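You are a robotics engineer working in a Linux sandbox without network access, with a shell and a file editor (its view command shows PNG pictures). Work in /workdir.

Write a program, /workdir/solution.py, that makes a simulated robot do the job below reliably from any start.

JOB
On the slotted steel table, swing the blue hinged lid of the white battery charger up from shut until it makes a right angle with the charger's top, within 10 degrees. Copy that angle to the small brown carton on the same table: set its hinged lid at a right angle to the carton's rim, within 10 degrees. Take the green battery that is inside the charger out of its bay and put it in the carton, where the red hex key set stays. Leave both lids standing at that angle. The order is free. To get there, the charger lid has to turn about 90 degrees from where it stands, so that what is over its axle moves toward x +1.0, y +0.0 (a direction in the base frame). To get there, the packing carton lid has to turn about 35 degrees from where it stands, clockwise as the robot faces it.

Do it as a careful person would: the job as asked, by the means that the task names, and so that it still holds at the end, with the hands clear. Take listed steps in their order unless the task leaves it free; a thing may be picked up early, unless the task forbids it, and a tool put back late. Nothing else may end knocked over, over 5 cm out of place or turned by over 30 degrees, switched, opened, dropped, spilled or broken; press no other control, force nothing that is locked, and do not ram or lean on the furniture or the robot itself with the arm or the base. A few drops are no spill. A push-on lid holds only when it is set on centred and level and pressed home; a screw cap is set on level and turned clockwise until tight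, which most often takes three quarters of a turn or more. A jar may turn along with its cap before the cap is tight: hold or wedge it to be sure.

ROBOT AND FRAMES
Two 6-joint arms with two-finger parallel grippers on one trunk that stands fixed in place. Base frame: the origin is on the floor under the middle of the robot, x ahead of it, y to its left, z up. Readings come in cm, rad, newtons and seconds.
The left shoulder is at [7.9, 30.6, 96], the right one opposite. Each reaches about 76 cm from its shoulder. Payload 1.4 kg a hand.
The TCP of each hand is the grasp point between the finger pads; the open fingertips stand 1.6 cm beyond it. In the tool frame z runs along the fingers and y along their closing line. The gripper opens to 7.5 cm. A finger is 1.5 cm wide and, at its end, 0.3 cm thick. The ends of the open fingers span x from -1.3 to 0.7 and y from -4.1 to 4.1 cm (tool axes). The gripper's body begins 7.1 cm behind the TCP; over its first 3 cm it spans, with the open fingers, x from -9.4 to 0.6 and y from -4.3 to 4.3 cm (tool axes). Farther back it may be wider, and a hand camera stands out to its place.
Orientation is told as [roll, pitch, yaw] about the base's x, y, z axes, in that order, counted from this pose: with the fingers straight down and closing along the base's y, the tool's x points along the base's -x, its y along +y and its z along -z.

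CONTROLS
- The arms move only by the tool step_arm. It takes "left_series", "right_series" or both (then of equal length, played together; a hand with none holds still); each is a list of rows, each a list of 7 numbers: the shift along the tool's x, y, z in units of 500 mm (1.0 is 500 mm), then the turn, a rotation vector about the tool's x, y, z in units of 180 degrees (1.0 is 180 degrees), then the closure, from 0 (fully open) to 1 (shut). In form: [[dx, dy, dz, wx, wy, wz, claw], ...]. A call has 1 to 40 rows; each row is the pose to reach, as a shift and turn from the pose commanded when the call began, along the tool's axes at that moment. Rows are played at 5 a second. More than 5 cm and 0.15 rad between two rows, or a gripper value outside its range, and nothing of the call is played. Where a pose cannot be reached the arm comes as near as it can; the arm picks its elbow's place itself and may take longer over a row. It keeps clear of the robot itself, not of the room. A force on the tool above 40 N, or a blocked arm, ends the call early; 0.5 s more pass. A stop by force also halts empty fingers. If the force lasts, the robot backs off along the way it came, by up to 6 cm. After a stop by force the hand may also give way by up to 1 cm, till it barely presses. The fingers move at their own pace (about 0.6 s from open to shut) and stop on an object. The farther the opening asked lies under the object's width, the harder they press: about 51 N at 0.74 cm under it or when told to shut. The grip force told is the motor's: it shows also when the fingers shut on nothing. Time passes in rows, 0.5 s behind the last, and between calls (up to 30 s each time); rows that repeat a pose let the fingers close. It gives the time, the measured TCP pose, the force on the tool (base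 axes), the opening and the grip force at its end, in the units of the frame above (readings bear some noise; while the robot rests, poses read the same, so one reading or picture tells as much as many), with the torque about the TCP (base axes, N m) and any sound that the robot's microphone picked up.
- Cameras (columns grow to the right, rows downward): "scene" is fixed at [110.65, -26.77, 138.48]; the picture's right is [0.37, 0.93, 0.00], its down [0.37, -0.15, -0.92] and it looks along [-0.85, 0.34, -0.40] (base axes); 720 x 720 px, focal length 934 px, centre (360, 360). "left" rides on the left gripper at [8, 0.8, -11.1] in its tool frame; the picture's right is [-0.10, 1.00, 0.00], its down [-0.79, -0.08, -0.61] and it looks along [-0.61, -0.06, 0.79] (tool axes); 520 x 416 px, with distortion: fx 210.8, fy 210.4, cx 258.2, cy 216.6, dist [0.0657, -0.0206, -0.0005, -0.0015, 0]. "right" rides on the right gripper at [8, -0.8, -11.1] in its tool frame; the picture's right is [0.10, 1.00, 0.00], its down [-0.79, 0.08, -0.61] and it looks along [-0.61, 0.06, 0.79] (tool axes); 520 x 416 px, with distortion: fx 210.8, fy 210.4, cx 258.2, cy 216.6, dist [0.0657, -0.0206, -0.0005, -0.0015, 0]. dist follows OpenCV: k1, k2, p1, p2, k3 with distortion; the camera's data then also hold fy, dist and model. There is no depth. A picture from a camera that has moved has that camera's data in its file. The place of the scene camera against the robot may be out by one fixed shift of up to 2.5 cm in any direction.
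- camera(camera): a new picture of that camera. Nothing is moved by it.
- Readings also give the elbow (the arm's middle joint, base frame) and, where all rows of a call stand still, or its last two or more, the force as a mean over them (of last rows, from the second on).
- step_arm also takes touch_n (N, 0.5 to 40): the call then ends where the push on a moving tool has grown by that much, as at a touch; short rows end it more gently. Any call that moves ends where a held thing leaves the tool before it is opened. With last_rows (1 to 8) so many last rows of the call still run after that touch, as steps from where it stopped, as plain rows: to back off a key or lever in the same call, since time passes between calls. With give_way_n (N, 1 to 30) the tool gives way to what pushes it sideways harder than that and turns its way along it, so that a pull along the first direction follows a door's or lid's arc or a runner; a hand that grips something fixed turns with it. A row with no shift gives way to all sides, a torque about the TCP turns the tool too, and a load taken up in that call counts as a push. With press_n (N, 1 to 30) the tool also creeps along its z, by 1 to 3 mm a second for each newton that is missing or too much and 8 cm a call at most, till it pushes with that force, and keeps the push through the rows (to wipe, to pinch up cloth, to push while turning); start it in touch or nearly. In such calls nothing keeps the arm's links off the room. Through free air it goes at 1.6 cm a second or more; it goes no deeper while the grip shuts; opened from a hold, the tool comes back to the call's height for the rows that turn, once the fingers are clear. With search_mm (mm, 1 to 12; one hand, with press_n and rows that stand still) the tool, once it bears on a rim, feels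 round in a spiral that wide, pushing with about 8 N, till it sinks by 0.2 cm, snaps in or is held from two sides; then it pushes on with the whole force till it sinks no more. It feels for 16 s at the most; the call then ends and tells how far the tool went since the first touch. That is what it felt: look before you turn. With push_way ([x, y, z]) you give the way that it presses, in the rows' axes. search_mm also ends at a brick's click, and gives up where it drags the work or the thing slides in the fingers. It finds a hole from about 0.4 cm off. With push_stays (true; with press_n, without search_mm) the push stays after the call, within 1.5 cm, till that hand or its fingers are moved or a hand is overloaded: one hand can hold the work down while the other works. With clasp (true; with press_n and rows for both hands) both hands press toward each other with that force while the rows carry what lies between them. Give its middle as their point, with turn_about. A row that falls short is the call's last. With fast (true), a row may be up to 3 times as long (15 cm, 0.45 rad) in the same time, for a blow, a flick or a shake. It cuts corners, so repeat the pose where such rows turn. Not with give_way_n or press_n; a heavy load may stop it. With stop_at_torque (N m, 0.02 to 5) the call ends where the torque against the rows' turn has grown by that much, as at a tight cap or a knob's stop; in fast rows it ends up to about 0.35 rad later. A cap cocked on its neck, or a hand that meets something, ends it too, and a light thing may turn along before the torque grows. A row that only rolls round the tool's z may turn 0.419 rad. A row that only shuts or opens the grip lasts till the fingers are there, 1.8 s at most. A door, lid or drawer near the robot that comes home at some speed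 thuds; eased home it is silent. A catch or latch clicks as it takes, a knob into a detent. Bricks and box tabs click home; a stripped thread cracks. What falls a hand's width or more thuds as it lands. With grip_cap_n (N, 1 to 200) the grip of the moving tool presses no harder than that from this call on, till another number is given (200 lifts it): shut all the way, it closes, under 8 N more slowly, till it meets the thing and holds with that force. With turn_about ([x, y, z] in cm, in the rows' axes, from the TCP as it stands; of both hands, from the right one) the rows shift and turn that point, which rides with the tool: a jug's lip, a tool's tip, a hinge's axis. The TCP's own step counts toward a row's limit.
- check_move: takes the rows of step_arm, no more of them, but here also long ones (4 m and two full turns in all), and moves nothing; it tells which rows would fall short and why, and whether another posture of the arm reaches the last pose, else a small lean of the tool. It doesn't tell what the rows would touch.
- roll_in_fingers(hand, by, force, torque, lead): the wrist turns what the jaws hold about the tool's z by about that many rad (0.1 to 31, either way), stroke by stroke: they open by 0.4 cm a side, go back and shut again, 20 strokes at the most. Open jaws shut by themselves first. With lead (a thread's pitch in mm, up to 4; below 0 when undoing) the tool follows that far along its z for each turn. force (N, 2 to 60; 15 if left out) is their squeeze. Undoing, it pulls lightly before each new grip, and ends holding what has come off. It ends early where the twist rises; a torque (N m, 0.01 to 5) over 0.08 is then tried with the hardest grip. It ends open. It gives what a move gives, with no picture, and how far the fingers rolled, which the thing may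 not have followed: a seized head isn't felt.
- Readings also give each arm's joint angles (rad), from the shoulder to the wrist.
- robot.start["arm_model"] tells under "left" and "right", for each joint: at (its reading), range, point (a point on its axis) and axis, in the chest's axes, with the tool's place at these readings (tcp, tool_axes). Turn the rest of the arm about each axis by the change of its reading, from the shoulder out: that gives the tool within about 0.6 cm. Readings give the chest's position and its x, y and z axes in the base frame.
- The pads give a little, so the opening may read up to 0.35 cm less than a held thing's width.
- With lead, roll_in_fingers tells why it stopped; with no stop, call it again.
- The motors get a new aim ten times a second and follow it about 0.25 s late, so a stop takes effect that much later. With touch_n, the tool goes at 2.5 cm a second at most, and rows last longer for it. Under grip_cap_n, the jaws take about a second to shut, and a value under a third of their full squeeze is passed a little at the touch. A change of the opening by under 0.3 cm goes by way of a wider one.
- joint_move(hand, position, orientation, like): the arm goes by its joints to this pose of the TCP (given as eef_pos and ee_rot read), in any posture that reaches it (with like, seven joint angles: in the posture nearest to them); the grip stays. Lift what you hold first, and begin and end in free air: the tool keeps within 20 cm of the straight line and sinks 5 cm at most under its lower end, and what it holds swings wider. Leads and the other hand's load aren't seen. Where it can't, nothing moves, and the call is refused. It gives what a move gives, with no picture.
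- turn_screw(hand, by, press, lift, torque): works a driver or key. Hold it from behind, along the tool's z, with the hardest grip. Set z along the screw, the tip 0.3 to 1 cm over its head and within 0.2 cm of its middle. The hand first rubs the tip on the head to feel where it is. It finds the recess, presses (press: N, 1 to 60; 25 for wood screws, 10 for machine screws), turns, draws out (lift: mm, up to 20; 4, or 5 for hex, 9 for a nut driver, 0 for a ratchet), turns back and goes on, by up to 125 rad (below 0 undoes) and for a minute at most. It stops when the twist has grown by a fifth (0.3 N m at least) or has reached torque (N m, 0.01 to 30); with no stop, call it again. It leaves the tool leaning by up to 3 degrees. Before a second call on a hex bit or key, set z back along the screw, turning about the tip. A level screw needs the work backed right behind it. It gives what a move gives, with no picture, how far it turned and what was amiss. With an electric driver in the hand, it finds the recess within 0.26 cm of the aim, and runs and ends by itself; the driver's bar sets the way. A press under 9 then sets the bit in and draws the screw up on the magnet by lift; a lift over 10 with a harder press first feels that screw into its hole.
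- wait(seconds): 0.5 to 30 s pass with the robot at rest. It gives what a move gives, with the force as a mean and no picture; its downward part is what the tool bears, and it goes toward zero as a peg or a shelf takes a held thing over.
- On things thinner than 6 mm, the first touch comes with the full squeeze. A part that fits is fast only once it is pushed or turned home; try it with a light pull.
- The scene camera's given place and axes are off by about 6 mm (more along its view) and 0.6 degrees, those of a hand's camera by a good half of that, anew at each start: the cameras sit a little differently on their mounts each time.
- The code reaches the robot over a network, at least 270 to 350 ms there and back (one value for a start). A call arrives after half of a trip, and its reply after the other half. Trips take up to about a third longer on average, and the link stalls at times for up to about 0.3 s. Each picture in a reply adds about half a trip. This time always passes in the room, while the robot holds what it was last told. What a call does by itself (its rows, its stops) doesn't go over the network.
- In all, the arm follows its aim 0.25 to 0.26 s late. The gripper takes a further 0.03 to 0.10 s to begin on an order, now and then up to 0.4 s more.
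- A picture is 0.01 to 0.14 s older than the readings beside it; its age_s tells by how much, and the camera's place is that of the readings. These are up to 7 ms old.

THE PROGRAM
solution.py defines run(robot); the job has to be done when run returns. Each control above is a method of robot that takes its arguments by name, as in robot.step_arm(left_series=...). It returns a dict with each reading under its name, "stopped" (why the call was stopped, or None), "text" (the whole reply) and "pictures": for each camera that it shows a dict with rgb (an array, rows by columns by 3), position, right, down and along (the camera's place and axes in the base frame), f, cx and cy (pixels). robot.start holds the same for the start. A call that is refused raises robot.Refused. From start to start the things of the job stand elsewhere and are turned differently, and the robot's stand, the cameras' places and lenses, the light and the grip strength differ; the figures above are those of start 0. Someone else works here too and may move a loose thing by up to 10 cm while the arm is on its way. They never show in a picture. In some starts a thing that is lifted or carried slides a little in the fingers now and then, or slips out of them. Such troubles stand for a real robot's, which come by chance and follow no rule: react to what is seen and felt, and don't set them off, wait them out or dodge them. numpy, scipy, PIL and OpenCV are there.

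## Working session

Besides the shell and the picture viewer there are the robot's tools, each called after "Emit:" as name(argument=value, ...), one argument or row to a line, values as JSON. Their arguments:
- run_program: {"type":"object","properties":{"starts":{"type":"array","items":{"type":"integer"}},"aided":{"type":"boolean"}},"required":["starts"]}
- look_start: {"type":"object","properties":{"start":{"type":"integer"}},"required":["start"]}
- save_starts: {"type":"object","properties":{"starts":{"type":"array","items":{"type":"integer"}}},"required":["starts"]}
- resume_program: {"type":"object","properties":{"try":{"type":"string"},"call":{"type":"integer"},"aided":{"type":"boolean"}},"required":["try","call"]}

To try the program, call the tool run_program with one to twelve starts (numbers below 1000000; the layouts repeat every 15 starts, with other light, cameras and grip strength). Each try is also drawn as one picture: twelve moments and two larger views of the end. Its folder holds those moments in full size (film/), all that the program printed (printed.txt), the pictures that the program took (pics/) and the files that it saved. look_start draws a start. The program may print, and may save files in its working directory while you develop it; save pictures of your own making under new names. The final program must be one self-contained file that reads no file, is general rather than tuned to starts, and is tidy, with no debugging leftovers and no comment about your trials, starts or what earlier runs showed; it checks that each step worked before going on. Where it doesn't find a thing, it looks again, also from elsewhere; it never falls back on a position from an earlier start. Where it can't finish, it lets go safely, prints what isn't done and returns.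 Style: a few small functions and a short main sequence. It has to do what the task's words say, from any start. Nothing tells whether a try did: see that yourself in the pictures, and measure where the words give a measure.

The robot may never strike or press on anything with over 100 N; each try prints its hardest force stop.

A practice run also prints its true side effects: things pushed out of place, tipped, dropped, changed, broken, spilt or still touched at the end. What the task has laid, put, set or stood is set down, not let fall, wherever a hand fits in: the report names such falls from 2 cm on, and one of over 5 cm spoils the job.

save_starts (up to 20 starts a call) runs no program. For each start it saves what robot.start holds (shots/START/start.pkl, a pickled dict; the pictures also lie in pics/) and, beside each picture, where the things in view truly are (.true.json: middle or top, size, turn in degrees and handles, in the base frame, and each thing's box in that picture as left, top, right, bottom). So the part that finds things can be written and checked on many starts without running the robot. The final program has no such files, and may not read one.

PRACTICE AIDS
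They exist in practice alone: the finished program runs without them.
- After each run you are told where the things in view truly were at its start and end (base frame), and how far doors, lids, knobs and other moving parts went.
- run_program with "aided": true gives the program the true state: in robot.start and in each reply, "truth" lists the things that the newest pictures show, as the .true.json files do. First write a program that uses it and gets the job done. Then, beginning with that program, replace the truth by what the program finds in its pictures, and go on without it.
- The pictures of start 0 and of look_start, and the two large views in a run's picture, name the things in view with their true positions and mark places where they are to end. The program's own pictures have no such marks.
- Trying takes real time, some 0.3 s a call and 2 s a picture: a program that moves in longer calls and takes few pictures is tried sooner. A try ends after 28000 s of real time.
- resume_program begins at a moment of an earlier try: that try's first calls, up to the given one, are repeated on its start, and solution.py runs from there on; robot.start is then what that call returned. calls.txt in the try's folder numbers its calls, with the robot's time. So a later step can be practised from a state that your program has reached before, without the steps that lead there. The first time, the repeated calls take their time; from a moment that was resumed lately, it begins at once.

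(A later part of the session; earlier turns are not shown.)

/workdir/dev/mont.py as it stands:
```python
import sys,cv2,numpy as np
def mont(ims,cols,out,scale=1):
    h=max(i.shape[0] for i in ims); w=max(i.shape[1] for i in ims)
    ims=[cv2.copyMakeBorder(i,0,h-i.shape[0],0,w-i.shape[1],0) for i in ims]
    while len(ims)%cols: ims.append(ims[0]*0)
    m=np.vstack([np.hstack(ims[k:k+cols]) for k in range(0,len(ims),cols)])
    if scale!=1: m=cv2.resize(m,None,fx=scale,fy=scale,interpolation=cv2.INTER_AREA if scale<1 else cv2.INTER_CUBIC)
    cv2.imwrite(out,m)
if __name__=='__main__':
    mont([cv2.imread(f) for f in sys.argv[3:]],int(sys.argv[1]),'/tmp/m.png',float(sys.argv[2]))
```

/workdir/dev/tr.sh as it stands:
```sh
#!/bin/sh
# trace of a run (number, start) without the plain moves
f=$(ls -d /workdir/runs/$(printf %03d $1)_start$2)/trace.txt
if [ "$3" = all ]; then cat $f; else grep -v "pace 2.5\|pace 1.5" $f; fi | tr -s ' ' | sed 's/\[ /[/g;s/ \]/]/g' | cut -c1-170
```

```bash
cd /workdir/dev; cat p_hand.py
```

```text
# ---------------------------------------------------------------- arms and hands

def hand_parts(opening):
    """Corners of the convex parts of a hand in its tool frame; the first three show in its own camera."""
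    finger = np.vstack([block((1.6,), (0.6, -1.2), (0, 0.3)), block((-5.5,), (1.0, -6.3), (0, 2.3))])
    finger = finger[:, [1, 2, 0]] + [0, opening / 2, 0]
    wide = opening / 2 + 2.3
    return [finger, finger * [1, -1, 1], block((0.9, -9.4), (-5, 5), (-6.5, -10.1)),
            block((-5, -9.4), (-wide, wide), (-4.6, -7)), block((-1.3, -13), (-3, 3), (-11, -21)),
            block((7.5, 11), (-2.7, 2.7), (-10.3, -13.8)), block((-1.3, 8), (-1, 1), (-11.4, -12.6))]


def camera_mount(picture, tool, opening):
    """The hand camera's pose in the tool frame, shifted till the fingers' edges lie where the picture has them."""
    view = View(picture)
    edges = [((0.6, 0.13, 2.0), (0.77, 0.64, -1.46), 5), ((0.77, 0.64, -1.46), (1.07, 2.21, -6.06), 16),
             ((-3.8, 0, -3.0), (-0.99, 0, 1.11), 12), ((-0.99, 0, 1.11), (0.26, 0, 1.66), 3)]
    starts, ends = np.vstack([np.linspace(a, b, 2 * n + 1)[1::2, None] + [np.zeros(3), 1e-3 * np.subtract(b, a)]
                              for a, b, n in edges]).transpose(1, 0, 2) + [0, opening / 2, 0]
    points, ahead = (tool.at(np.vstack([a, b * [1, -1, 1]])) for a, b in ((starts, ends), (ends, starts)))
    normals = (view.project(ahead) - view.project(points))[:, ::-1] * [1, -1]
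    normals /= norm(normals, axis=1, keepdims=True)
    grey, shift = np.log(view.rgb[..., 1] + 10), np.zeros(3)
    for step, count, width in ((0.15, 8, 3), (0.05, 4, 1.5), (0.02, 3, 1)):
        shifts = shift + step * block(*[range(-count, count + 1)] * 3)
        pixels = view.project(points - shifts[:, None])
        contrast = sample(grey, pixels + width * normals) - sample(grey, pixels - width * normals)
        shift = shifts[np.tanh(contrast / 0.3).sum(1).argmax()]
    return Pose(tool.local(view.camera.place + shift), tool.axes.T @ view.camera.axes)


class Arm:
    """Kinematics of the six joints that move."""

    JOINTS = [0, 1, 3, 4, 5, 6]

    def __init__(self, start, side):
        model, chest = start["arm_model"][side], np.array(start["chest position"])
        self.zero, limits, self.axes, pivots = (np.array(model[key])[self.JOINTS]
                                                for key in ("at", "range", "axis", "point"))
        self.low, self.high = limits[:, 0] + [0.05, 0.05, 0.25, 0.05, 0.2, 0.05], limits[:, 1] - 0.05
        self.pivots, self.tool = pivots + chest, Pose(model["tcp"] + chest, spin(spin_of(np.transpose(model["tool_axes"]))))

    def forward(self, joints):
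        """The tool's pose and how it changes with each joint."""
        link, axes, pivots = Pose(np.zeros(3), np.eye(3)), [], []
        for axis, pivot, angle in zip(self.axes, self.pivots, joints - self.zero):
            axes.append(link.axes @ axis)
            pivots.append(link.at(pivot))
            turned = link.axes @ spin(axis * angle)
            link = Pose(pivots[-1] - turned @ pivot, turned)
        tool = Pose(link.at(self.tool.place), link.axes @ self.tool.axes)
        return tool, np.c_[np.cross(axes, tool.place - pivots), axes].T

    def solve(self, pose, joints):
        """Joint angles for the pose, or None."""
        for _ in range(15):
            tool, slopes = self.forward(joints)
            if tool.distance(pose) < 0.005:
                return joints
            step = np.linalg.solve(slopes, tool.step_to(pose))
            joints = np.clip(joints + step / max(1, 2 * np.abs(step).max()), self.low, self.high)
        return None

    def strain(self, joints):
        """A cost that rises toward the joints' limits, and soonest as the elbow stretches."""
        slack = np.minimum(joints - self.low, self.high - joints) * [1, 1, 0.57, 1, 0.8, 1]
        return 600 * max(0, 0.4 - slack.min()) ** 3


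class Hand:
    """One hand. Its poses are the real ones: the motors' readings with the sag that its camera last showed."""

    WRIST = np.array([-4.3, 0, -24])
    FRICTION = np.radians([[-0.15, -0.85, -0.5, -0.55, -0.25, -0.25], [0.15, 0.45, 0.5, 0.55, 0.25, 0.25]])

    def __init__(self, robot, side):
        self.robot, self.side, self.arm = robot, side, Arm(robot.start, side)
        self.lean, self.lift, self.load = np.zeros(3), 0.0, None
        self.claw, self.rising = 0.0, np.zeros(6, int)
        self.note(robot.start)
        self.aim, self.lead = self.read, self.FRICTION.copy()
        self.mount = camera_mount(robot.start["pictures"][side], self.read, self.opening)

    def note(self, reply):
        self.joints = np.array(reply[self.side + "_joint angles"])[Arm.JOINTS]
        self.read, self.opening = self.arm.forward(self.joints)[0], reply[self.side + "_opening"]

    def heading(self, pose):
        return turn("z", bearing(pose.at(self.WRIST) - self.arm.pivots[0]))

    def sagged(self, pose, sign):
        """The pose with the sag, which turns with the arm, added or taken off."""
        axes = spin(sign * self.heading(pose) @ self.lean) @ pose.axes
        return Pose(pose.at(self.WRIST) + sign * self.lift * UP - axes @ self.WRIST, axes)

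    @property
    def pose(self):
        return self.sagged(self.read, 1)

    def solve(self, pose, joints):
        return self.arm.solve(self.sagged(pose, -1), joints)

    def carried(self):
        """Corners of what the hand holds, in its tool frame."""
        return list(self.load.corners()) if self.load else []

    def glance(self):
        picture, pose = self.robot.camera(camera=self.side)["pictures"][self.side], self.pose
        hidden = [pose.at(part) for part in hand_parts(self.opening)[:3] + self.carried()]
        return level(View(picture, Pose(pose.at(self.mount.place), pose.axes @ self.mount.axes), hidden))

    def look(self):
        """A view from the hand, whose levelling also tells the hand's sag."""
        view = self.glance()
        self.lean = spin_of(view.camera.axes @ (self.read.axes @ self.mount.axes).T) @ self.heading(self.read)
        self.lift += view.camera.place[2] - self.pose.at(self.mount.place)[2]
        view.camera = Pose(self.pose.at(self.mount.place), view.camera.axes)
        return view

    def play(self, aims, **options):
        aims = list(between([self.aim, *aims], 4))
        for first in range(0, len(aims), 40):
            batch = aims[first:first + 40]
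            rows = [np.r_[self.aim.local(aim.place) / 50, spin_of(self.aim.axes.T @ aim.axes) / np.pi, self.claw].tolist()
                    for aim in batch]
            reply = self.robot.step_arm(**{self.side + "_series": rows}, **options)
            self.note(reply)
            self.aim = batch[-1]
            if reply["stopped"] or "out of reach" in reply["text"] or self.read.distance(self.aim) > 6:
                self.halt(reply)
                raise Trouble(f"the {self.side} hand stopped short ({reply['stopped'] or 'out of reach'})")

    def halt(self, reply):
        """Makes the pose that the hand has got to its commanded one."""
        self.aim, self.lead = self.read, self.FRICTION.copy()
        if not reply["stopped"]:
            place, axes, joints = (reply[self.side + key] for key in ("_eef_pos", "_ee_rot", "_joint angles"))
            self.robot.joint_move(hand=self.side, position=place, orientation=axes, like=joints)

    def move(self, poses, pace, free=True):
        """Goes through the poses, leading each joint by its friction, which it learns in free air."""
        joints, aims = self.joints, []
        for pose in between([self.pose, *poses], pace):
            before, joints = joints, self.solve(pose, joints)
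            if joints is None:
                raise Trouble(f"the {self.side} hand cannot reach there")
            self.rising = np.where(np.abs(joints - before) > 0.001, joints > before, self.rising)
            aims.append(self.arm.forward(joints + self.lead[self.rising, range(6)])[0])
        self.play(aims + aims[-1:] * 3)
        if free:
            self.lead[self.rising, range(6)] += np.clip(joints - self.joints, -0.008, 0.008)
            self.lead = np.clip(self.lead, self.FRICTION - 0.025, self.FRICTION + 0.025)

    def settle(self, pose, pace=1.0):
        """Goes to the pose through free air and makes up for what it falls short."""
        for _ in range(3):
            self.move([pose], pace)
            if norm(self.pose.place - pose.place) < 0.15:
                return

    def grip(self, opening, force=200):
        self.claw = float(np.clip(1 - opening / 7.5, 0, 1))
        self.play([self.aim] * 7, grip_cap_n=force)
```

```bash
cd /workdir/dev; cat p_job.py
```

```text
# ---------------------------------------------------------------- the cell

class Cell:
    """The two hands and what is known of the things on the table."""

    def __init__(self, robot):
        self.robot, self.hands = robot, [Hand(robot, side) for side in ("right", "left")]
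        self.things, self.let_go, self.other_greens = {}, None, []
        self.choice, self.failed = (None, None), []

    def overview(self):
        return level(View(self.robot.camera(camera="scene")["pictures"]["scene"]))

    def sight(self, name, view):
        """The thing as the view shows it, or None."""
        if name == "battery":
            thing = self.find_battery(view)
        else:
            thing = name in self.things and find(view, SHAPES[name], self.things[name]) or find(view, SHAPES[name])
        if thing:
            self.things[name] = thing
        if thing and name == "carton":
            keys = find_keys(view, thing) or "keys" in self.things and self.things["keys"].shape
            self.things.update({"keys": Thing(keys, thing.pose)} if keys else {})
        if not self.let_go and all(name in self.things for name in SHAPES) and not self.holder():
            self.other_greens += [spot for spot in green_spots(view, TABLE_Z)
                                  if min(self.things[name].gap([spot]) for name in SHAPES) > 3]
        return thing

    def find_battery(self, view):
        """The battery in a bay or, once it has been let go, as the green that fits best near there and is new."""
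        charger = self.things["charger"] = find(view, SHAPES["charger"], self.things["charger"]) or self.things["charger"]
        found, deck = batteries_in_bays(view, charger), charger.pose.at(BAYS[0])[2]
        if self.let_go:
            if over(self.things["carton"], self.let_go.pose.place) and greenness(view, self.let_go, TABLE_Z, 0.15) > 5:
                return self.let_go
            spots = [(spot, floor) for floor in (TABLE_Z + 0.1, deck) for spot in green_spots(view, floor)
                     if over(charger, spot) == (floor == deck) and all(norm(spot - old) > 5 for old in self.other_greens)]
            found += [loose_battery(view, spot, floor) for spot, floor in spots]
        near = (self.let_go or charger).pose.place
        found = [(merit / (8 + norm(battery.pose.place - near)), battery) for merit, battery in found if merit > 3]
        return max(found, key=lambda fit: fit[0], default=(0, None))[1]

    def survey(self):
        """Sees where the charger and the carton stand now, if need be through the hands' cameras."""
        view = self.overview()
        unseen = [name for name in SHAPES if not self.sight(name, view) and name not in self.things]
        unseen = [name for name in unseen if not any(self.sight(name, hand.look()) for hand in self.hands)]
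        if unseen:
            raise Trouble(f"the {unseen[0]} is not to be seen")
        return view

    def room(self, hand, points, target=None):
        """How far points of the hand would be from the table, the trunk, the other hand and all things but its target."""
        other = self.hands[hand is self.hands[0]].pose.at((-3, 0, -8))
        return min(points[:, 2].min() - TABLE_Z, points[:, 0].min() - 7, norm(points - other, axis=1).min() - 11,
                   *(thing.gap(points) for name, thing in self.things.items() if name != target))

    def holder(self):
        return next((hand for hand in self.hands if hand.load), None)

    def nearest(self, name):
        """The hands, first the one whose shoulder is nearer to the thing."""
        return sorted(self.hands, key=lambda hand: self.things[name].gap([hand.arm.pivots[0]]))

    def cheapest(self, hand, ways, parts, target=None, least=0.0):
        """Of (cost, poses, label), the one that costs least once nearness to things and joint limits is added."""
        best, cloud = (np.inf, None), np.vstack([filled(part) for part in parts])
        for cost, poses, label in sorted(ways, key=lambda way: way[0]):
            joints = hand.joints
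            for pose in poses:
                room = self.room(hand, pose.at(cloud), target) if cost < best[0] else least
                joints = hand.solve(pose, joints) if room > least else None
                if joints is None:
                    break
                cost += 6 * max(0, 2.5 - room) ** 3 + hand.arm.strain(joints)
            else:
                best = (cost, label) if cost < best[0] else best
        return best

    def choose(self, hands, opening, ways, **limits):
        """The hand and the key of the way that suit best; earlier ones are preferred, and those that have not failed."""
        def best_of(hand):
            failed = [key for other, key in self.failed if other is hand]
            handicap = 15 * hands.index(hand) + 5 * len(failed)
            priced = [(handicap + 4 * k / len(ways) + 8 * failed.count(key), ways[key], (hand, key))
                      for k, key in enumerate(ways)]
            return self.cheapest(hand, priced, hand_parts(opening), **limits)

        _, choice = min(map(best_of, hands), key=lambda best: best[0])
        if choice is None:
            raise Trouble("there is no room or reach for the hand")
        self.choice = choice
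        return choice

    def travel(self, hand, goal):
        """Takes the shortest way that keeps clear, if need be by drawing up, back or aside at its ends."""
        def detours(pose):
            axes = turn("z", bearing(hand.arm.pivots[0] - pose.place))
            shifts = [(0, 0, 0), (0, 0, 4), (0, 0, 8), (5, 0, 4), (5, 0, 9), (10, 0, 6), (10, 0, 13), (17, 0, 15),
                      (3, 7, 2), (3, -7, 2)]
            return [pose.back(6)] + [pose.moved(axes @ shift) for shift in shifts]

        ways = [[hand.pose, a, b, goal] for a in detours(hand.pose) for b in detours(goal)]
        ways = [(sum(map(Pose.distance, way, way[1:])), between(way, 2.5), way[1:]) for way in ways]
        _, way = self.cheapest(hand, ways, hand_parts(hand.opening) + hand.carried(), least=-np.inf)
        if way is None:
            raise Trouble(f"the {hand.side} hand has no way there")
        hand.move(way, 2.5)

    def approach(self, name, hands, plan, **limits):
        """Takes a hand to the start of the best way to work on a thing, planning anew till it is seen where thought.

        The plan gives, for a thing, the fingers' opening and the poses of each way. Gives the hand and its way's key.
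        """
        for _ in range(4):
            opening, ways = plan(self.things[name])
            hand, key = self.choose(hands, opening, ways, **limits)
            if not hand.load and abs(hand.opening - opening) > 0.3:
                hand.grip(opening)
            self.travel(hand, ways[key][0])
            thing = self.sight(name, hand.look())
            if not thing:
                self.failed.append(self.choice)
                self.survey()
            elif (poses := plan(thing)[1].get(key)) and hand.pose.distance(poses[0]) < 2:
                return hand, key
        raise Trouble(f"the {hand.side} hand does not find the {name}")

    def park(self, hand):
        shoulder = hand.arm.pivots[0, 1]
        rest = Pose(np.array([32, 1.2 * shoulder, 103]), attitude(-25 * np.sign(shoulder), 40))
        if hand.pose.distance(rest) > 4:
            self.travel(hand, rest)
            hand.grip(7.5)

    def release(self, hand, opening):
        """Opens the fingers and notes where the battery left them."""
        if hand.load:
            pose = Pose(hand.pose.at(hand.load.pose.place), hand.pose.axes @ hand.load.pose.axes)
            self.let_go, hand.load = Thing(hand.load.shape, pose), None
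        hand.grip(opening)


# ---------------------------------------------------------------- the lids

# How a lid is led: how far from the hinge the pads are with it shut and upright, the share of its turn that the hand
# follows, how far it may lag, and the openings to come with and to lead with; then the place along the hinge, the
# hand's yaw and tilt with the lid upright, and how far behind that the hand stands to look.
Hold = namedtuple("Hold", "radii follow play wide narrow along yaw tilt off")
HOLDS = {
    "charger": [Hold((8.15, 8.35), (60 - tilt) / 90, 9, 6.0, 0.0, 0, 0, tilt, off)
                for tilt in (46, 52, 58) for off in (10, 7)],
    "carton": [Hold((7.5, 7.5), 0.6, 25, 7.5, 3.0 + abs(yaw) / 30, 9.3 * end, -90 * end + yaw, tilt, off)
               for yaw in (0, -15, 15, -28, 28, -40, 40) for tilt in (73, 68, 79) for off in (10, 5) for end in (1, -1)],
}


def hold_pose(hold, thing, angle):
    spot = turn("y", angle) @ (-np.interp(angle, (0, 90), hold.radii), hold.along, 0.15)
    axes = thing.pose.axes @ turn("y", hold.follow * (angle - 90)) @ attitude(hold.yaw, hold.tilt)
    return Pose(thing.pose.at(spot) - axes @ (-0.35, 0, 1.0), axes)


def lookout(hold, thing):
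    """A pose behind the hold from which the hand sees the whole thing."""
    place = hold_pose(hold, thing, 90).place + thing.pose.axes @ turn("z", hold.yaw) @ (-hold.off, 0, 2.5)
    return Pose(place, thing.pose.axes @ attitude(hold.yaw, 47))


def lid_way(hold, thing):
    return [hold_pose(hold, thing, angle).back(by) for angle in (thing.angle, 90) for by in (5, 0)]


def lead_lid(cell, name, hand, hold):
    """Leads the lid on, leg by leg, till it is seen to stand upright or no longer follows the hand."""
    thing = cell.things[name]
    led = angle = thing.angle
    for _ in range(8):
        leg = np.clip(90 - angle, -24, 24)
        hand.move([hold_pose(hold, thing, led + leg * share) for share in (0.25, 0.5, 0.75, 1)], 0.6, free=False)
        cell.things[name] = Thing(thing.shape, thing.pose, angle + leg)
        seen = cell.sight(name, hand.glance()) or cell.sight(name, cell.overview())
        led, angle = led + leg, seen.angle if seen else 90
        if abs(90 - angle) < 2 or abs(led - angle) > hold.play:
            return


def swing_lid(cell, name, hand, hold):
    """Takes the lid loosely between the fingers, leads it and lets go."""
    cell.approach(name, [hand], lambda thing: (hold.wide, {hold: lid_way(hold, thing)}), target=name)
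    hand.settle(hold_pose(hold, cell.things[name], cell.things[name].angle))
    hand.grip(hold.narrow, 2.5)
    with suppress(Trouble):
        if hand.opening > 2.5:
            lead_lid(cell, name, hand, hold)
    hand.grip(hold.wide)
    hand.move([hand.pose.back(5)], 1.5)


def stand_lid(cell, name):
    """Swings the lid till it is seen to stand upright with the fingers off it, reaching deeper if it does not stir."""
    def plan(thing):
        return holds[0].wide, {hold: [lookout(hold, thing), *lid_way(hold, thing)] for hold in holds}

    cell.survey()
    hands, holds, angle = cell.nearest(name), HOLDS[name], np.inf
    for _ in range(5):
        hand, hold = cell.approach(name, hands, plan, target=name)
        before, angle = angle, cell.things[name].angle
        if abs(angle - 90) < 4.5:
            return
        if abs(angle - before) < 5:
            hold = hold._replace(radii=tuple(np.subtract(hold.radii, 0.2)))
        swing_lid(cell, name, hand, hold)
        hands, holds = [hand], [hold]
    raise Trouble(f"the {name}'s lid does not stay upright")


def check_lid(cell, name):
    """Looks at the lid with the hands out of the way, and sets it again if it has left the upright."""
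    for hand in cell.hands:
        cell.park(hand)
    thing = cell.sight(name, cell.overview())
    if not thing or abs(thing.angle - 90) > 6.5:
        stand_lid(cell, name)


# ---------------------------------------------------------------- the battery

def seek_battery(cell, hand):
    """Looks for the battery from where the hand is, from above the table and from several sides."""
    def post(yaw, distance, height, tilt):
        return Pose(np.r_[spot[:2], height] - turn("z", ahead + yaw) @ (distance, 0, 0), attitude(ahead + yaw, tilt))

    battery = cell.sight("battery", hand.look()) or cell.sight("battery", cell.survey())
    spot = (cell.let_go or cell.things["charger"]).pose.place
    ahead = bearing(spot - hand.arm.pivots[0])
    for distance in (2, 10, 20):
        if not battery:
            keys = itertools.product((0, -35, 35), (distance, distance + 4), (102, 98, 106), (20, 35, 50))
            cell.travel(hand, post(*cell.choose([hand], 7.5, {key: [post(*key)] for key in keys})[1]))
            battery = cell.sight("battery", hand.look())
    if not battery:
        raise Trouble("the battery is not to be seen")
    return battery


def pick_battery(cell):
    """Takes the battery between the pads and lifts it straight out."""
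    def grasp(battery, yaw, tilt, place):
        frame = battery.pose.axes @ turn("z", yaw)
        return Pose(battery.pose.place + frame @ place, frame @ attitude(0, tilt))

    def plan(battery):
        ways = {key: [grasp(battery, *key).back(by) for by in (5, 2.5, 0)] for key in battery.shape["grasps"]}
        return battery.shape["opening"], ways

    at_charger = over(cell.things["charger"], cell.things["battery"].pose.place)
    hand, key = cell.approach("battery", cell.nearest("charger" if at_charger else "carton"), plan, target="battery")
    battery = cell.things.pop("battery")
    hand.settle(grasp(battery, *key))
    hand.grip(0, 30)
    if hand.opening < 2.35:
        raise Trouble("the fingers have no good hold of the battery")
    hand.load = Thing(battery.shape, Pose(hand.pose.local(battery.pose.place), hand.pose.axes.T @ battery.pose.axes))
    lifted = hand.pose.moved(3.9 * UP)
    hand.move([lifted], 0.7, free=False)
    hand.move([lifted.back(4)], 1.5)


def put_battery(cell, name, spots, least):
    """Sets the battery down on the best of the spots, given in a thing's frame, that leave the hand that least room."""
    def resting(thing, dip, yaw, spot):
        axes = attitude(bearing(thing.pose.at(spots[0]) - hand.arm.pivots[0]) + yaw, tilt - dip)
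        middle, lowest = axes @ hand.load.pose.place, (hand.carried()[0] @ axes[2]).min()
        return Pose(thing.pose.at(spot) - np.r_[middle[:2], lowest], axes)

    def plan(thing):
        free = [tuple(spot) for spot in spots if cell.room(hand, thing.pose.at([spot]) + 3.5 * UP) > 2.9]
        keys = itertools.product((0, 7, 13), (0, -15, 15, -30, 30, -45, 45, -60, 60), free)
        return hand.opening + 1.8, {key: [resting(thing, *key).moved(by * UP) for by in (8, 3, 0)] for key in keys}

    cell.survey()
    hand = cell.holder()
    tilt = np.degrees(np.arccos(min(1, -hand.load.pose.axes[2, 2])))
    _, key = cell.approach(name, [hand], plan, least=least)
    goal = resting(cell.things[name], *key)
    hand.move([goal.moved(0.8 * UP)], 1.0)
    hand.move([goal.moved(-0.15 * UP)], 0.3, free=False)
    cell.release(hand, hand.opening + 1.8)
    hand.move([goal.moved(7.5 * UP)], 1.2)


def stow_battery(cell):
    """Brings the battery into the carton. Where that has failed, it is stood aside first and taken up afresh."""
    again = cell.let_go or cell.holder()
    if again:
        with suppress(Trouble):
            clear_hands(cell)
    if not cell.holder():
        if over(cell.things["carton"], seek_battery(cell, cell.nearest("charger")[0]).pose.place):
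            return
        pick_battery(cell)
    hand = cell.holder()
    put_battery(cell, "carton", block((-7, -9, -5, -10.5, -3.5), range(-8, 9), [-5.8]), 0.3 if again else 1.2)
    if not over(cell.things["carton"], seek_battery(cell, hand).pose.place):
        raise Trouble("the battery is not in the carton")


def clear_hands(cell):
    """Stands a battery that is still held on the table beside the charger, and parks the hands."""
    cell.survey()
    if cell.holder():
        inward = -np.sign(cell.things["charger"].pose.place[1])
        put_battery(cell, "charger", block((-9, -6, -3), inward * np.array([17, 14, 20, 11]), [-6.7]), 0.8)
    for hand in cell.hands:
        cell.park(hand)


# ---------------------------------------------------------------- the job

def recover(cell):
    """Opens the hands that hold no battery and draws them back."""
    for hand in cell.hands:
        with suppress(Trouble):
            if hand.load:
                hand.grip(0, 30)
            if hand.claw > 0.1 and not (hand.load and hand.opening > 2):
                cell.release(hand, min(7.5, hand.opening + 2.5))
                hand.move([hand.pose.back(4)], 1.0)
                hand.grip(7.5)
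            elif not hand.load:
                cell.park(hand)


def attempt(cell, step, *arguments, tries=4):
    """Does a step, again after each trouble; tells whether it worked."""
    cell.failed.clear()
    for _ in range(tries):
        try:
            step(cell, *arguments)
            return True
        except (Trouble, cell.robot.Refused) as trouble:
            print(f"{step.__name__}: {trouble}")
            cell.failed.append(cell.choice)
            recover(cell)
    return False


def run(robot):
    cell = Cell(robot)
    opened = attempt(cell, clear_hands) and attempt(cell, stand_lid, "charger")
    stowed = opened and attempt(cell, stow_battery, tries=7)
    attempt(cell, clear_hands)
    attempt(cell, stand_lid, "carton")
    done = {f"standing the {name}'s lid upright": attempt(cell, check_lid, name, tries=2) for name in SHAPES}
    done["putting the battery in the carton"] = stowed
    done["clearing the hands"] = attempt(cell, clear_hands)
    for part in done:
        print("Done:" if done[part] else "Not done:", part)
```

```bash
cd /workdir/dev; ./tr.sh 22 308 all | tail -n +200 | cut -c1-220; ls ../runs/022*; ls ../runs/022*308* ; cat ../runs/022*308*/printed.txt 2>/dev/null | tail -20; cat p_dbg.py; cat show.py tv.py
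```

```text
#133 scene carton [54.58 16.41 91.17] yaw 92.0 angle 124.5 merit 136 | true [55.5 17.2 91.1] yaw 92.0 angle 125.0 keys [1.6 5.6]
#133 scene battery NOT SEEN | true [([57.2, 14.4, 86.6], 1.0, 90)]
 chose right (0, 6, 98, 50)
#134 t=452.3 move right pace 2.5 to [54.76 7.22 98.] err [-0.18 -0.19 -0.63] F [-5.8, -5.1, -1.6] open 7.47
#135 t=452.3 look right at [54.41 7.03 97.24] lean [1.36 1.05 0.55] sag [-0.63 0.26 -0.22]
#135 right battery [57. 17.7 87.6] standing charger [63.65 -23.17 91.71] 88.6 | true [([57.2, 14.4, 86.6], 1.0, 90), ([79.5, 9.9, 87.9], -65.0, 0)]
stow_battery: there is no room or reach for the hand
#136 t=463.8 move right pace 2.5 to [32. -36. 103.] err [-0.18 -0.03 -0.11] F [-1.7, 1.9, -1.5] open 7.47
#137 grip right (7.5,) -> 7.47 0.1
#138 scene charger [63.65 -23.17 91.7] yaw -1.1 angle 88.6 merit 50 | true [64.9 -22. 91.7] yaw 0.0 angle 90.1
#138 scene carton [54.57 16.42 91.17] yaw 92.0 angle 124.4 merit 149 | true [55.5 17.2 91.1] yaw 92.0 angle 125.0 keys [1.6 5.6]
#139 scene charger [63.66 -23.2 91.71] yaw -1.1 angle 88.6 merit 50 | true [64.9 -22. 91.7] yaw 0.0 angle 90.1
#139 scene carton [54.53 16.36 91.11] yaw 92.0 angle 124.4 merit 140 | true [55.5 17.2 91.1] yaw 92.0 angle 125.0 keys [1.75 5.75]
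 chose left (9.3, -75, 68, 10)
#140 t=475.8 move left pace 2.5 to [34.66 12.9 101.14] err [-0.27 -0.01 -0.35] F [-0.9, 2.8, -0.6] open 7.47
#141 t=475.8 look left at [34.38 12.9 100.78] lean [1.53 -1.84 0.38] sag [0.76 -0.14 0.9]
#141 left carton [57.2 17.6 91.29] yaw 92.2 angle 123.5 merit 95 | true [55.5 17.2 91.1] yaw 92.0 angle 125.0 keys [1.75 5.75]
 chose left (9.3, -75, 68, 10)
#142 t=480.6 move left pace 2.5 to [37.35 14.12 101.36] err [0.13 -0.2 0.12] F [-3.5, 2.4, -2.1] open 7.47
#143 t=480.6 look left at [37.57 13.9 101.09] lean [1.74 -2. 0.27] sag [0.88 -0.07 0.57]
#143 left carton [57.24 17.89 91.09] yaw 92.4 angle 123.8 merit 99 | true [55.5 17.2 91.1] yaw 92.0 angle 125.0 keys [1.75 5.75]
 chose left (9.3, -75, 68, 10)
#144 t=485.0 move left pace 2.5 to [42.3 20.84 99.56] err [0.02 -0.1 0.12] F [2.5, -1.5, 1.5] open 7.47
#145 t=485.0 look left at [42.26 20.52 99.73] lean [0.83 -2.29 0.28] sag [0.59 -0.04 0.93]
#145 left carton [57.57 17.47 91.01] yaw 92.2 angle 124.7 merit 111 | true [55.5 17.2 91.1] yaw 92.0 angle 125.0 keys [1.75 5.75]
#146 t=489.1 move left pace 1.0 to [47.1 21.22 97.24] err [-0.07 0.18 0.02] F [-4.1, -0.5, 0.3] open 7.47
#147 t=490.8 move left pace 1.0 to [47.1 21.22 97.24] err [0.11 0.1 -0.] F [-2.0, -0.7, 1.5] open 7.47
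#148 t=492.4 move left pace 1.0 to [47.1 21.22 97.24] err [-0.15 0.08 -0.36] F [0.8, 0.2, -2.0] open 7.47
#149 grip left (3.5, 2.5) -> 3.46 0.2
#150 t=501.8 move left pace 0.6 to [47.21 18.34 98.43] err [0.11 0.13 -0.14] F [-3.0, 2.9, -0.2] open 3.46
#151 left carton [57.56 17.38 91.07] yaw 91.8 angle 105.7 merit 114 | true [55.5 17.2 91.1] yaw 92.0 angle 106.3 keys [1.75 5.75]
#152 t=507.6 move left pace 0.6 to [47.29 16.28 98.53] err [0.01 0.03 -0.13] F [-2.7, 2.3, -0.8] open 3.46
#153 left carton [57.33 17.49 91.03] yaw 92.2 angle 91.8 merit 97 | true [55.5 17.2 91.1] yaw 92.0 angle 92.7 keys [1.75 5.75]
#154 grip left (7.5,) -> 7.46 0.2
#155 t=514.0 move left pace 1.5 to [42.9 14.89 100.3] err [0.21 -0. 0.26] F [2.9, -2.1, -0.3] open 7.46
 chose left (9.3, -75, 68, 10)
#156 t=517.1 move left pace 2.5 to [37.49 13.99 101.11] err [-0.03 0.09 -0.1] F [-2.3, 2.4, -1.5] open 7.46
#157 t=517.1 look left at [37.64 14.36 101.03] lean [1.75 -2.09 0.35] sag [0.89 -0.07 0.56]
#157 left carton [57.22 17.9 91.11] yaw 92.6 angle 92.4 merit 122 | true [55.5 17.2 91.1] yaw 92.0 angle 92.7 keys [1.75 5.75]
#158 t=522.6 move left pace 2.5 to [32. 36. 103.] err [-0.03 -0.12 0.02] F [-1.6, -1.8, -2.9] open 7.46
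#159 grip left (7.5,) -> 7.46 0.0
#160 scene charger [63.64 -23.16 91.7] yaw -1.1 angle 88.5 merit 50 | true [64.9 -22. 91.7] yaw 0.0 angle 90.1
#161 scene carton [54.62 16.56 91.21] yaw 92.4 angle 92.2 merit 136 | true [55.5 17.2 91.1] yaw 92.0 angle 92.7 keys [1.75 5.75]
#162 scene charger [63.61 -23.11 91.7] yaw -1.1 angle 88.6 merit 50 | true [64.9 -22. 91.7] yaw 0.0 angle 90.1
#162 scene carton [54.56 16.55 91.17] yaw 92.3 angle 92.2 merit 134 | true [55.5 17.2 91.1] yaw 92.0 angle 92.7 keys [1.75 5.75]
Done: standing the charger's lid upright
Done: standing the carton's lid upright
Not done: putting the battery in the carton
Done: clearing the hands
../runs/022_start126:
calls.txt
film
film.png
log.pkl
pics
printed.txt
solution.py
trace.txt

../runs/022_start303:
calls.txt
film
film.png
log.pkl
pics
printed.txt
solution.py
trace.txt

../runs/022_start307:
calls.txt
film
film.png
log.pkl
pics
printed.txt
solution.py
trace.txt

../runs/022_start308:
calls.txt
film
film.png
log.pkl
pics
printed.txt
solution.py
trace.txt

../runs/022_start310:
calls.txt
film
film.png
log.pkl
pics
printed.txt
solution.py
trace.txt
calls.txt
film
film.png
log.pkl
pics
printed.txt
solution.py
trace.txt
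stow_battery: there is no room or reach for the hand
stow_battery: the battery is not in the carton
stow_battery: the left hand stopped short (stopped in row 9 (left hand): the held thing left the tool; the commanded pose is now the measured one)
stow_battery: the left hand does not find the battery
stow_battery: the left hand cannot reach there
stow_battery: the left hand stopped short (stopped in row 7 (left hand): the held thing left the tool; the commanded pose is now the measured one)
stow_battery: there is no room or reach for the hand
Done: standing the charger's lid upright
Done: standing the carton's lid upright
Not done: putting the battery in the carton
Done: clearing the hands


# ================================================================ development only
import pickle, time, traceback
np.set_printoptions(precision=2, suppress=True, linewidth=170)
LOG, LAST = [], {}
_print = print
def print(*a):
    with open('trace.txt', 'a') as f: _print(*a, file=f)
    if not str(a[0]).startswith(('#', '   ')): _print(*a)
def true_thing(T, name):
    t = {x['name']: x for x in (T['things'] if isinstance(T, dict) else T)}
    lid, body = {'charger': ('charger lid', 'battery charger'), 'carton': ('packing carton lid', 'packing carton')}[name]
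    if lid not in t: return None
    yaw = t[body]['yaw'] + 90 if body in t else bearing(t[lid]['axis']) - 90
    return Thing(SHAPES[name], Pose(np.array(t[lid]['pivot']), turn('z', yaw)), t[lid]['now'])
class Spy:
    def __init__(s, robot): s.r, s.start, s.Refused = robot, robot.start, robot.Refused
    def camera(s, **k):
        r = s.r.camera(**k); LAST.update(cam=k['camera'], reply=r, n=LAST.get('n', 0) + 1); return r
    def step_arm(s, **k):
        r = s.r.step_arm(**k); LAST.update(t=r['t'], n=LAST.get('n', 0) + 1, step=r)
        if r['stopped'] or 'reach' in r['text']: print('   !!', r['stopped'], [l for l in r['text'].split('\n') if 'reach' in l])
        for l in r['text'].split('\n'):
            if 'sound' in l or 'heard' in l: print('   ..', l)
        return r
    def joint_move(s, **k):
        LAST['n'] += 1; print('   !! resync'); return s.r.joint_move(**k)
    def __getattr__(s, k): return getattr(s.r, k)
def wrap(cls, name, after):
    f = getattr(cls, name)
    def g(self, *a, **k):
        out = f(self, *a, **k); after(self, out, *a, **k); return out
    setattr(cls, name, g)
def keep(view, **more):
    view.n = LAST['n']
    LOG.append(dict(n=LAST['n'], cam=LAST['cam'], pic=LAST['reply']['pictures'][LAST['cam']], truth=LAST['reply'].get('truth'), camera=tuple(view.camera), free=view.free, fits=[], **more))
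def after_look(h, view):
    LOG[-1].update(camera=tuple(view.camera), pose=tuple(h.pose))
    print(f"#{LAST['n']} t={LAST.get('t')} look {h.side} at", h.pose.place, 'lean', np.degrees(h.lean), 'sag', h.pose.place - h.read.place)
def after_sight(c, thing, name, view):
    if name == 'battery':
        T = [(x['centre'], x.get('yaw'), x.get('tilt')) for x in LOG[-1]['truth'] or [] if x['name'] == 'rechargeable battery']
        ch = c.things['charger']; LOG[-1]['fits'].append(('charger', tuple(ch.pose), ch.angle))
        if thing: LOG[-1]['battery'] = thing.pose.at(thing.shape['label'])
        print(f"#{view.n}   {LOG[-1]['cam']} battery", *((thing.pose.place, 'standing' if thing.shape is STANDING else f'lying {bearing(thing.pose.axes[:, 0]):.0f}', 'charger', ch.pose.place, f'{ch.angle:.1f}') if thing else ['NOT SEEN']), '| true', T); return
    T = LOG[-1]['truth'] and true_thing(LOG[-1]['truth'], name)
    if not thing: print(f"#{view.n}   {LOG[-1]['cam']} {name} NOT SEEN"); return
    merit = snap(view, thing)[1]
    LOG[-1]['fits'].append((name, tuple(thing.pose), thing.angle))
    s = f"#{view.n}   {LOG[-1]['cam']} {name} {thing.pose.place} yaw {bearing(thing.pose.axes[:, 0]):.1f} angle {thing.angle:.1f} merit {merit:.0f}"
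    if T: s += f"  | true {T.pose.place} yaw {bearing(T.pose.axes[:, 0]):.1f} angle {T.angle}"
    if name == 'carton' and 'keys' in c.things: s += f" keys {c.things['keys'].spans[0, 1]}"
    print(s)
def after_move(h, out, poses, pace, free=True):
    r = LAST['step']
    print(f"#{LAST['n']} t={LAST['t']} move {h.side} pace {pace} to", poses[-1].place, 'err', h.pose.place - poses[-1].place, 'F', r[h.side + '_ft_force'], 'open', h.opening)
wrap(Hand, 'look', after_look); wrap(Hand, 'glance', lambda h, v: keep(v, pose=tuple(h.pose), opening=h.opening)); wrap(Cell, 'overview', lambda c, v: keep(v)); wrap(Cell, 'sight', after_sight); wrap(Hand, 'move', after_move)
wrap(Hand, 'grip', lambda h, out, *a: print(f"#{LAST['n']} grip {h.side}", a, '->', h.opening, LAST['step'][h.side + '_gripper_force']))
wrap(Cell, 'choose', lambda c, out, *a, **k: print('   chose', out[0].side, str(tuple(out[1])[-4:]).replace('np.float64', '')))
_run = run
def run(robot):
    try: _run(Spy(robot))
    except Exception: print(traceback.format_exc())
    finally: pickle.dump(LOG, open('log.pkl', 'wb'))
from tv import *
L=runlog(sys.argv[1]); want=[int(a) for a in sys.argv[2:]]; ims=[]
for e in L:
    if (e['n'] in want) if want else e['cam']!='scene':
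        v=lview(e); im=draw(v,lfits(e))
        if 'battery' in e: cv2.polylines(im,[cv2.convexHull(np.round(v.project(e['battery'])*2+.5).astype(np.int32))],True,(255,0,255),2)
        im=fitto(im,*((780,624) if want and len(want)<=4 else (470,376))); cv2.putText(im,f"#{e['n']}",(4,18),0,.6,(0,255,255),2); ims.append(im)
mont(ims,2 if want and len(want)<=4 else 4,'/tmp/m.png')
import pickle,json,glob,sys,time
exec(open('/workdir/dev/clean.py').read())
from mont import mont
np.set_printoptions(precision=2,suppress=True,linewidth=170)
src=open('/workdir/dev/p_dbg.py').read(); exec(src[src.index('def true_thing'):src.index('class Spy')])
def draw(v,things,s=2,pad=15,crop=False):
    im=np.clip(v.rgb,0,255).astype(np.uint8)[:,:,::-1]
    im=cv2.resize(im,None,fx=s,fy=s,interpolation=cv2.INTER_CUBIC); allp=[]
    for th in things:
        pts,n,c,_=outline(v,th)
        if not len(pts): continue
        px=v.project(pts); o=borders(v,px,n,c,3); allp.append(px)
        for p,nn,oo in zip(px,n,o):
            cv2.circle(im,tuple(np.round((p+.5)*s-.5).astype(int)),2,(0,0,255) if not abs(oo)<1.2 else (0,255,0),-1)
    if crop and allp:
        a=np.vstack(allp); lo=np.maximum(a.min(0)-pad,0)*s; hi=(a.max(0)+pad)*s
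        im=im[int(lo[1]):int(hi[1]),int(lo[0]):int(hi[0])]
    return im
def fitto(im,w,h):
    k=min(w/im.shape[1],h/im.shape[0]); return cv2.resize(im,None,fx=k,fy=k,interpolation=cv2.INTER_AREA)
def shot(s):
    return pickle.load(open(f'/workdir/shots/{s}/start.pkl','rb')),json.load(open(f'/workdir/shots/{s}/pics/000_scene.true.json'))['things']
def runlog(k): k,s=str(k).split(':'); return pickle.load(open(f'/workdir/runs/{int(k):03d}_start{s}/log.pkl','rb'))
def lview(e):
    v=View(e['pic'],Pose(*e['camera'])); v.free=e['free']; return v
def lfits(e): return [Thing(SHAPES[n],Pose(*p),a) for n,p,a in e['fits']]
```

```bash
cd /workdir/dev; python3 show.py 22:308 70 73 75 87 90 93 95 98 102 105 108 110 120 122 135; cat ../runs/022_start308/calls.txt | sed -n 44,56p
```

```text
44 114.7 s step_arm
45 117.8 s step_arm
46 120.5 s step_arm
47 122.5 s step_arm
48 122.9 s camera
49 140.4 s step_arm
50 140.8 s camera
51 143.4 s camera
52 149.7 s step_arm
53 150.0 s camera
54 176.6 s step_arm
55 177.0 s camera
56 197.4 s step_arm
```

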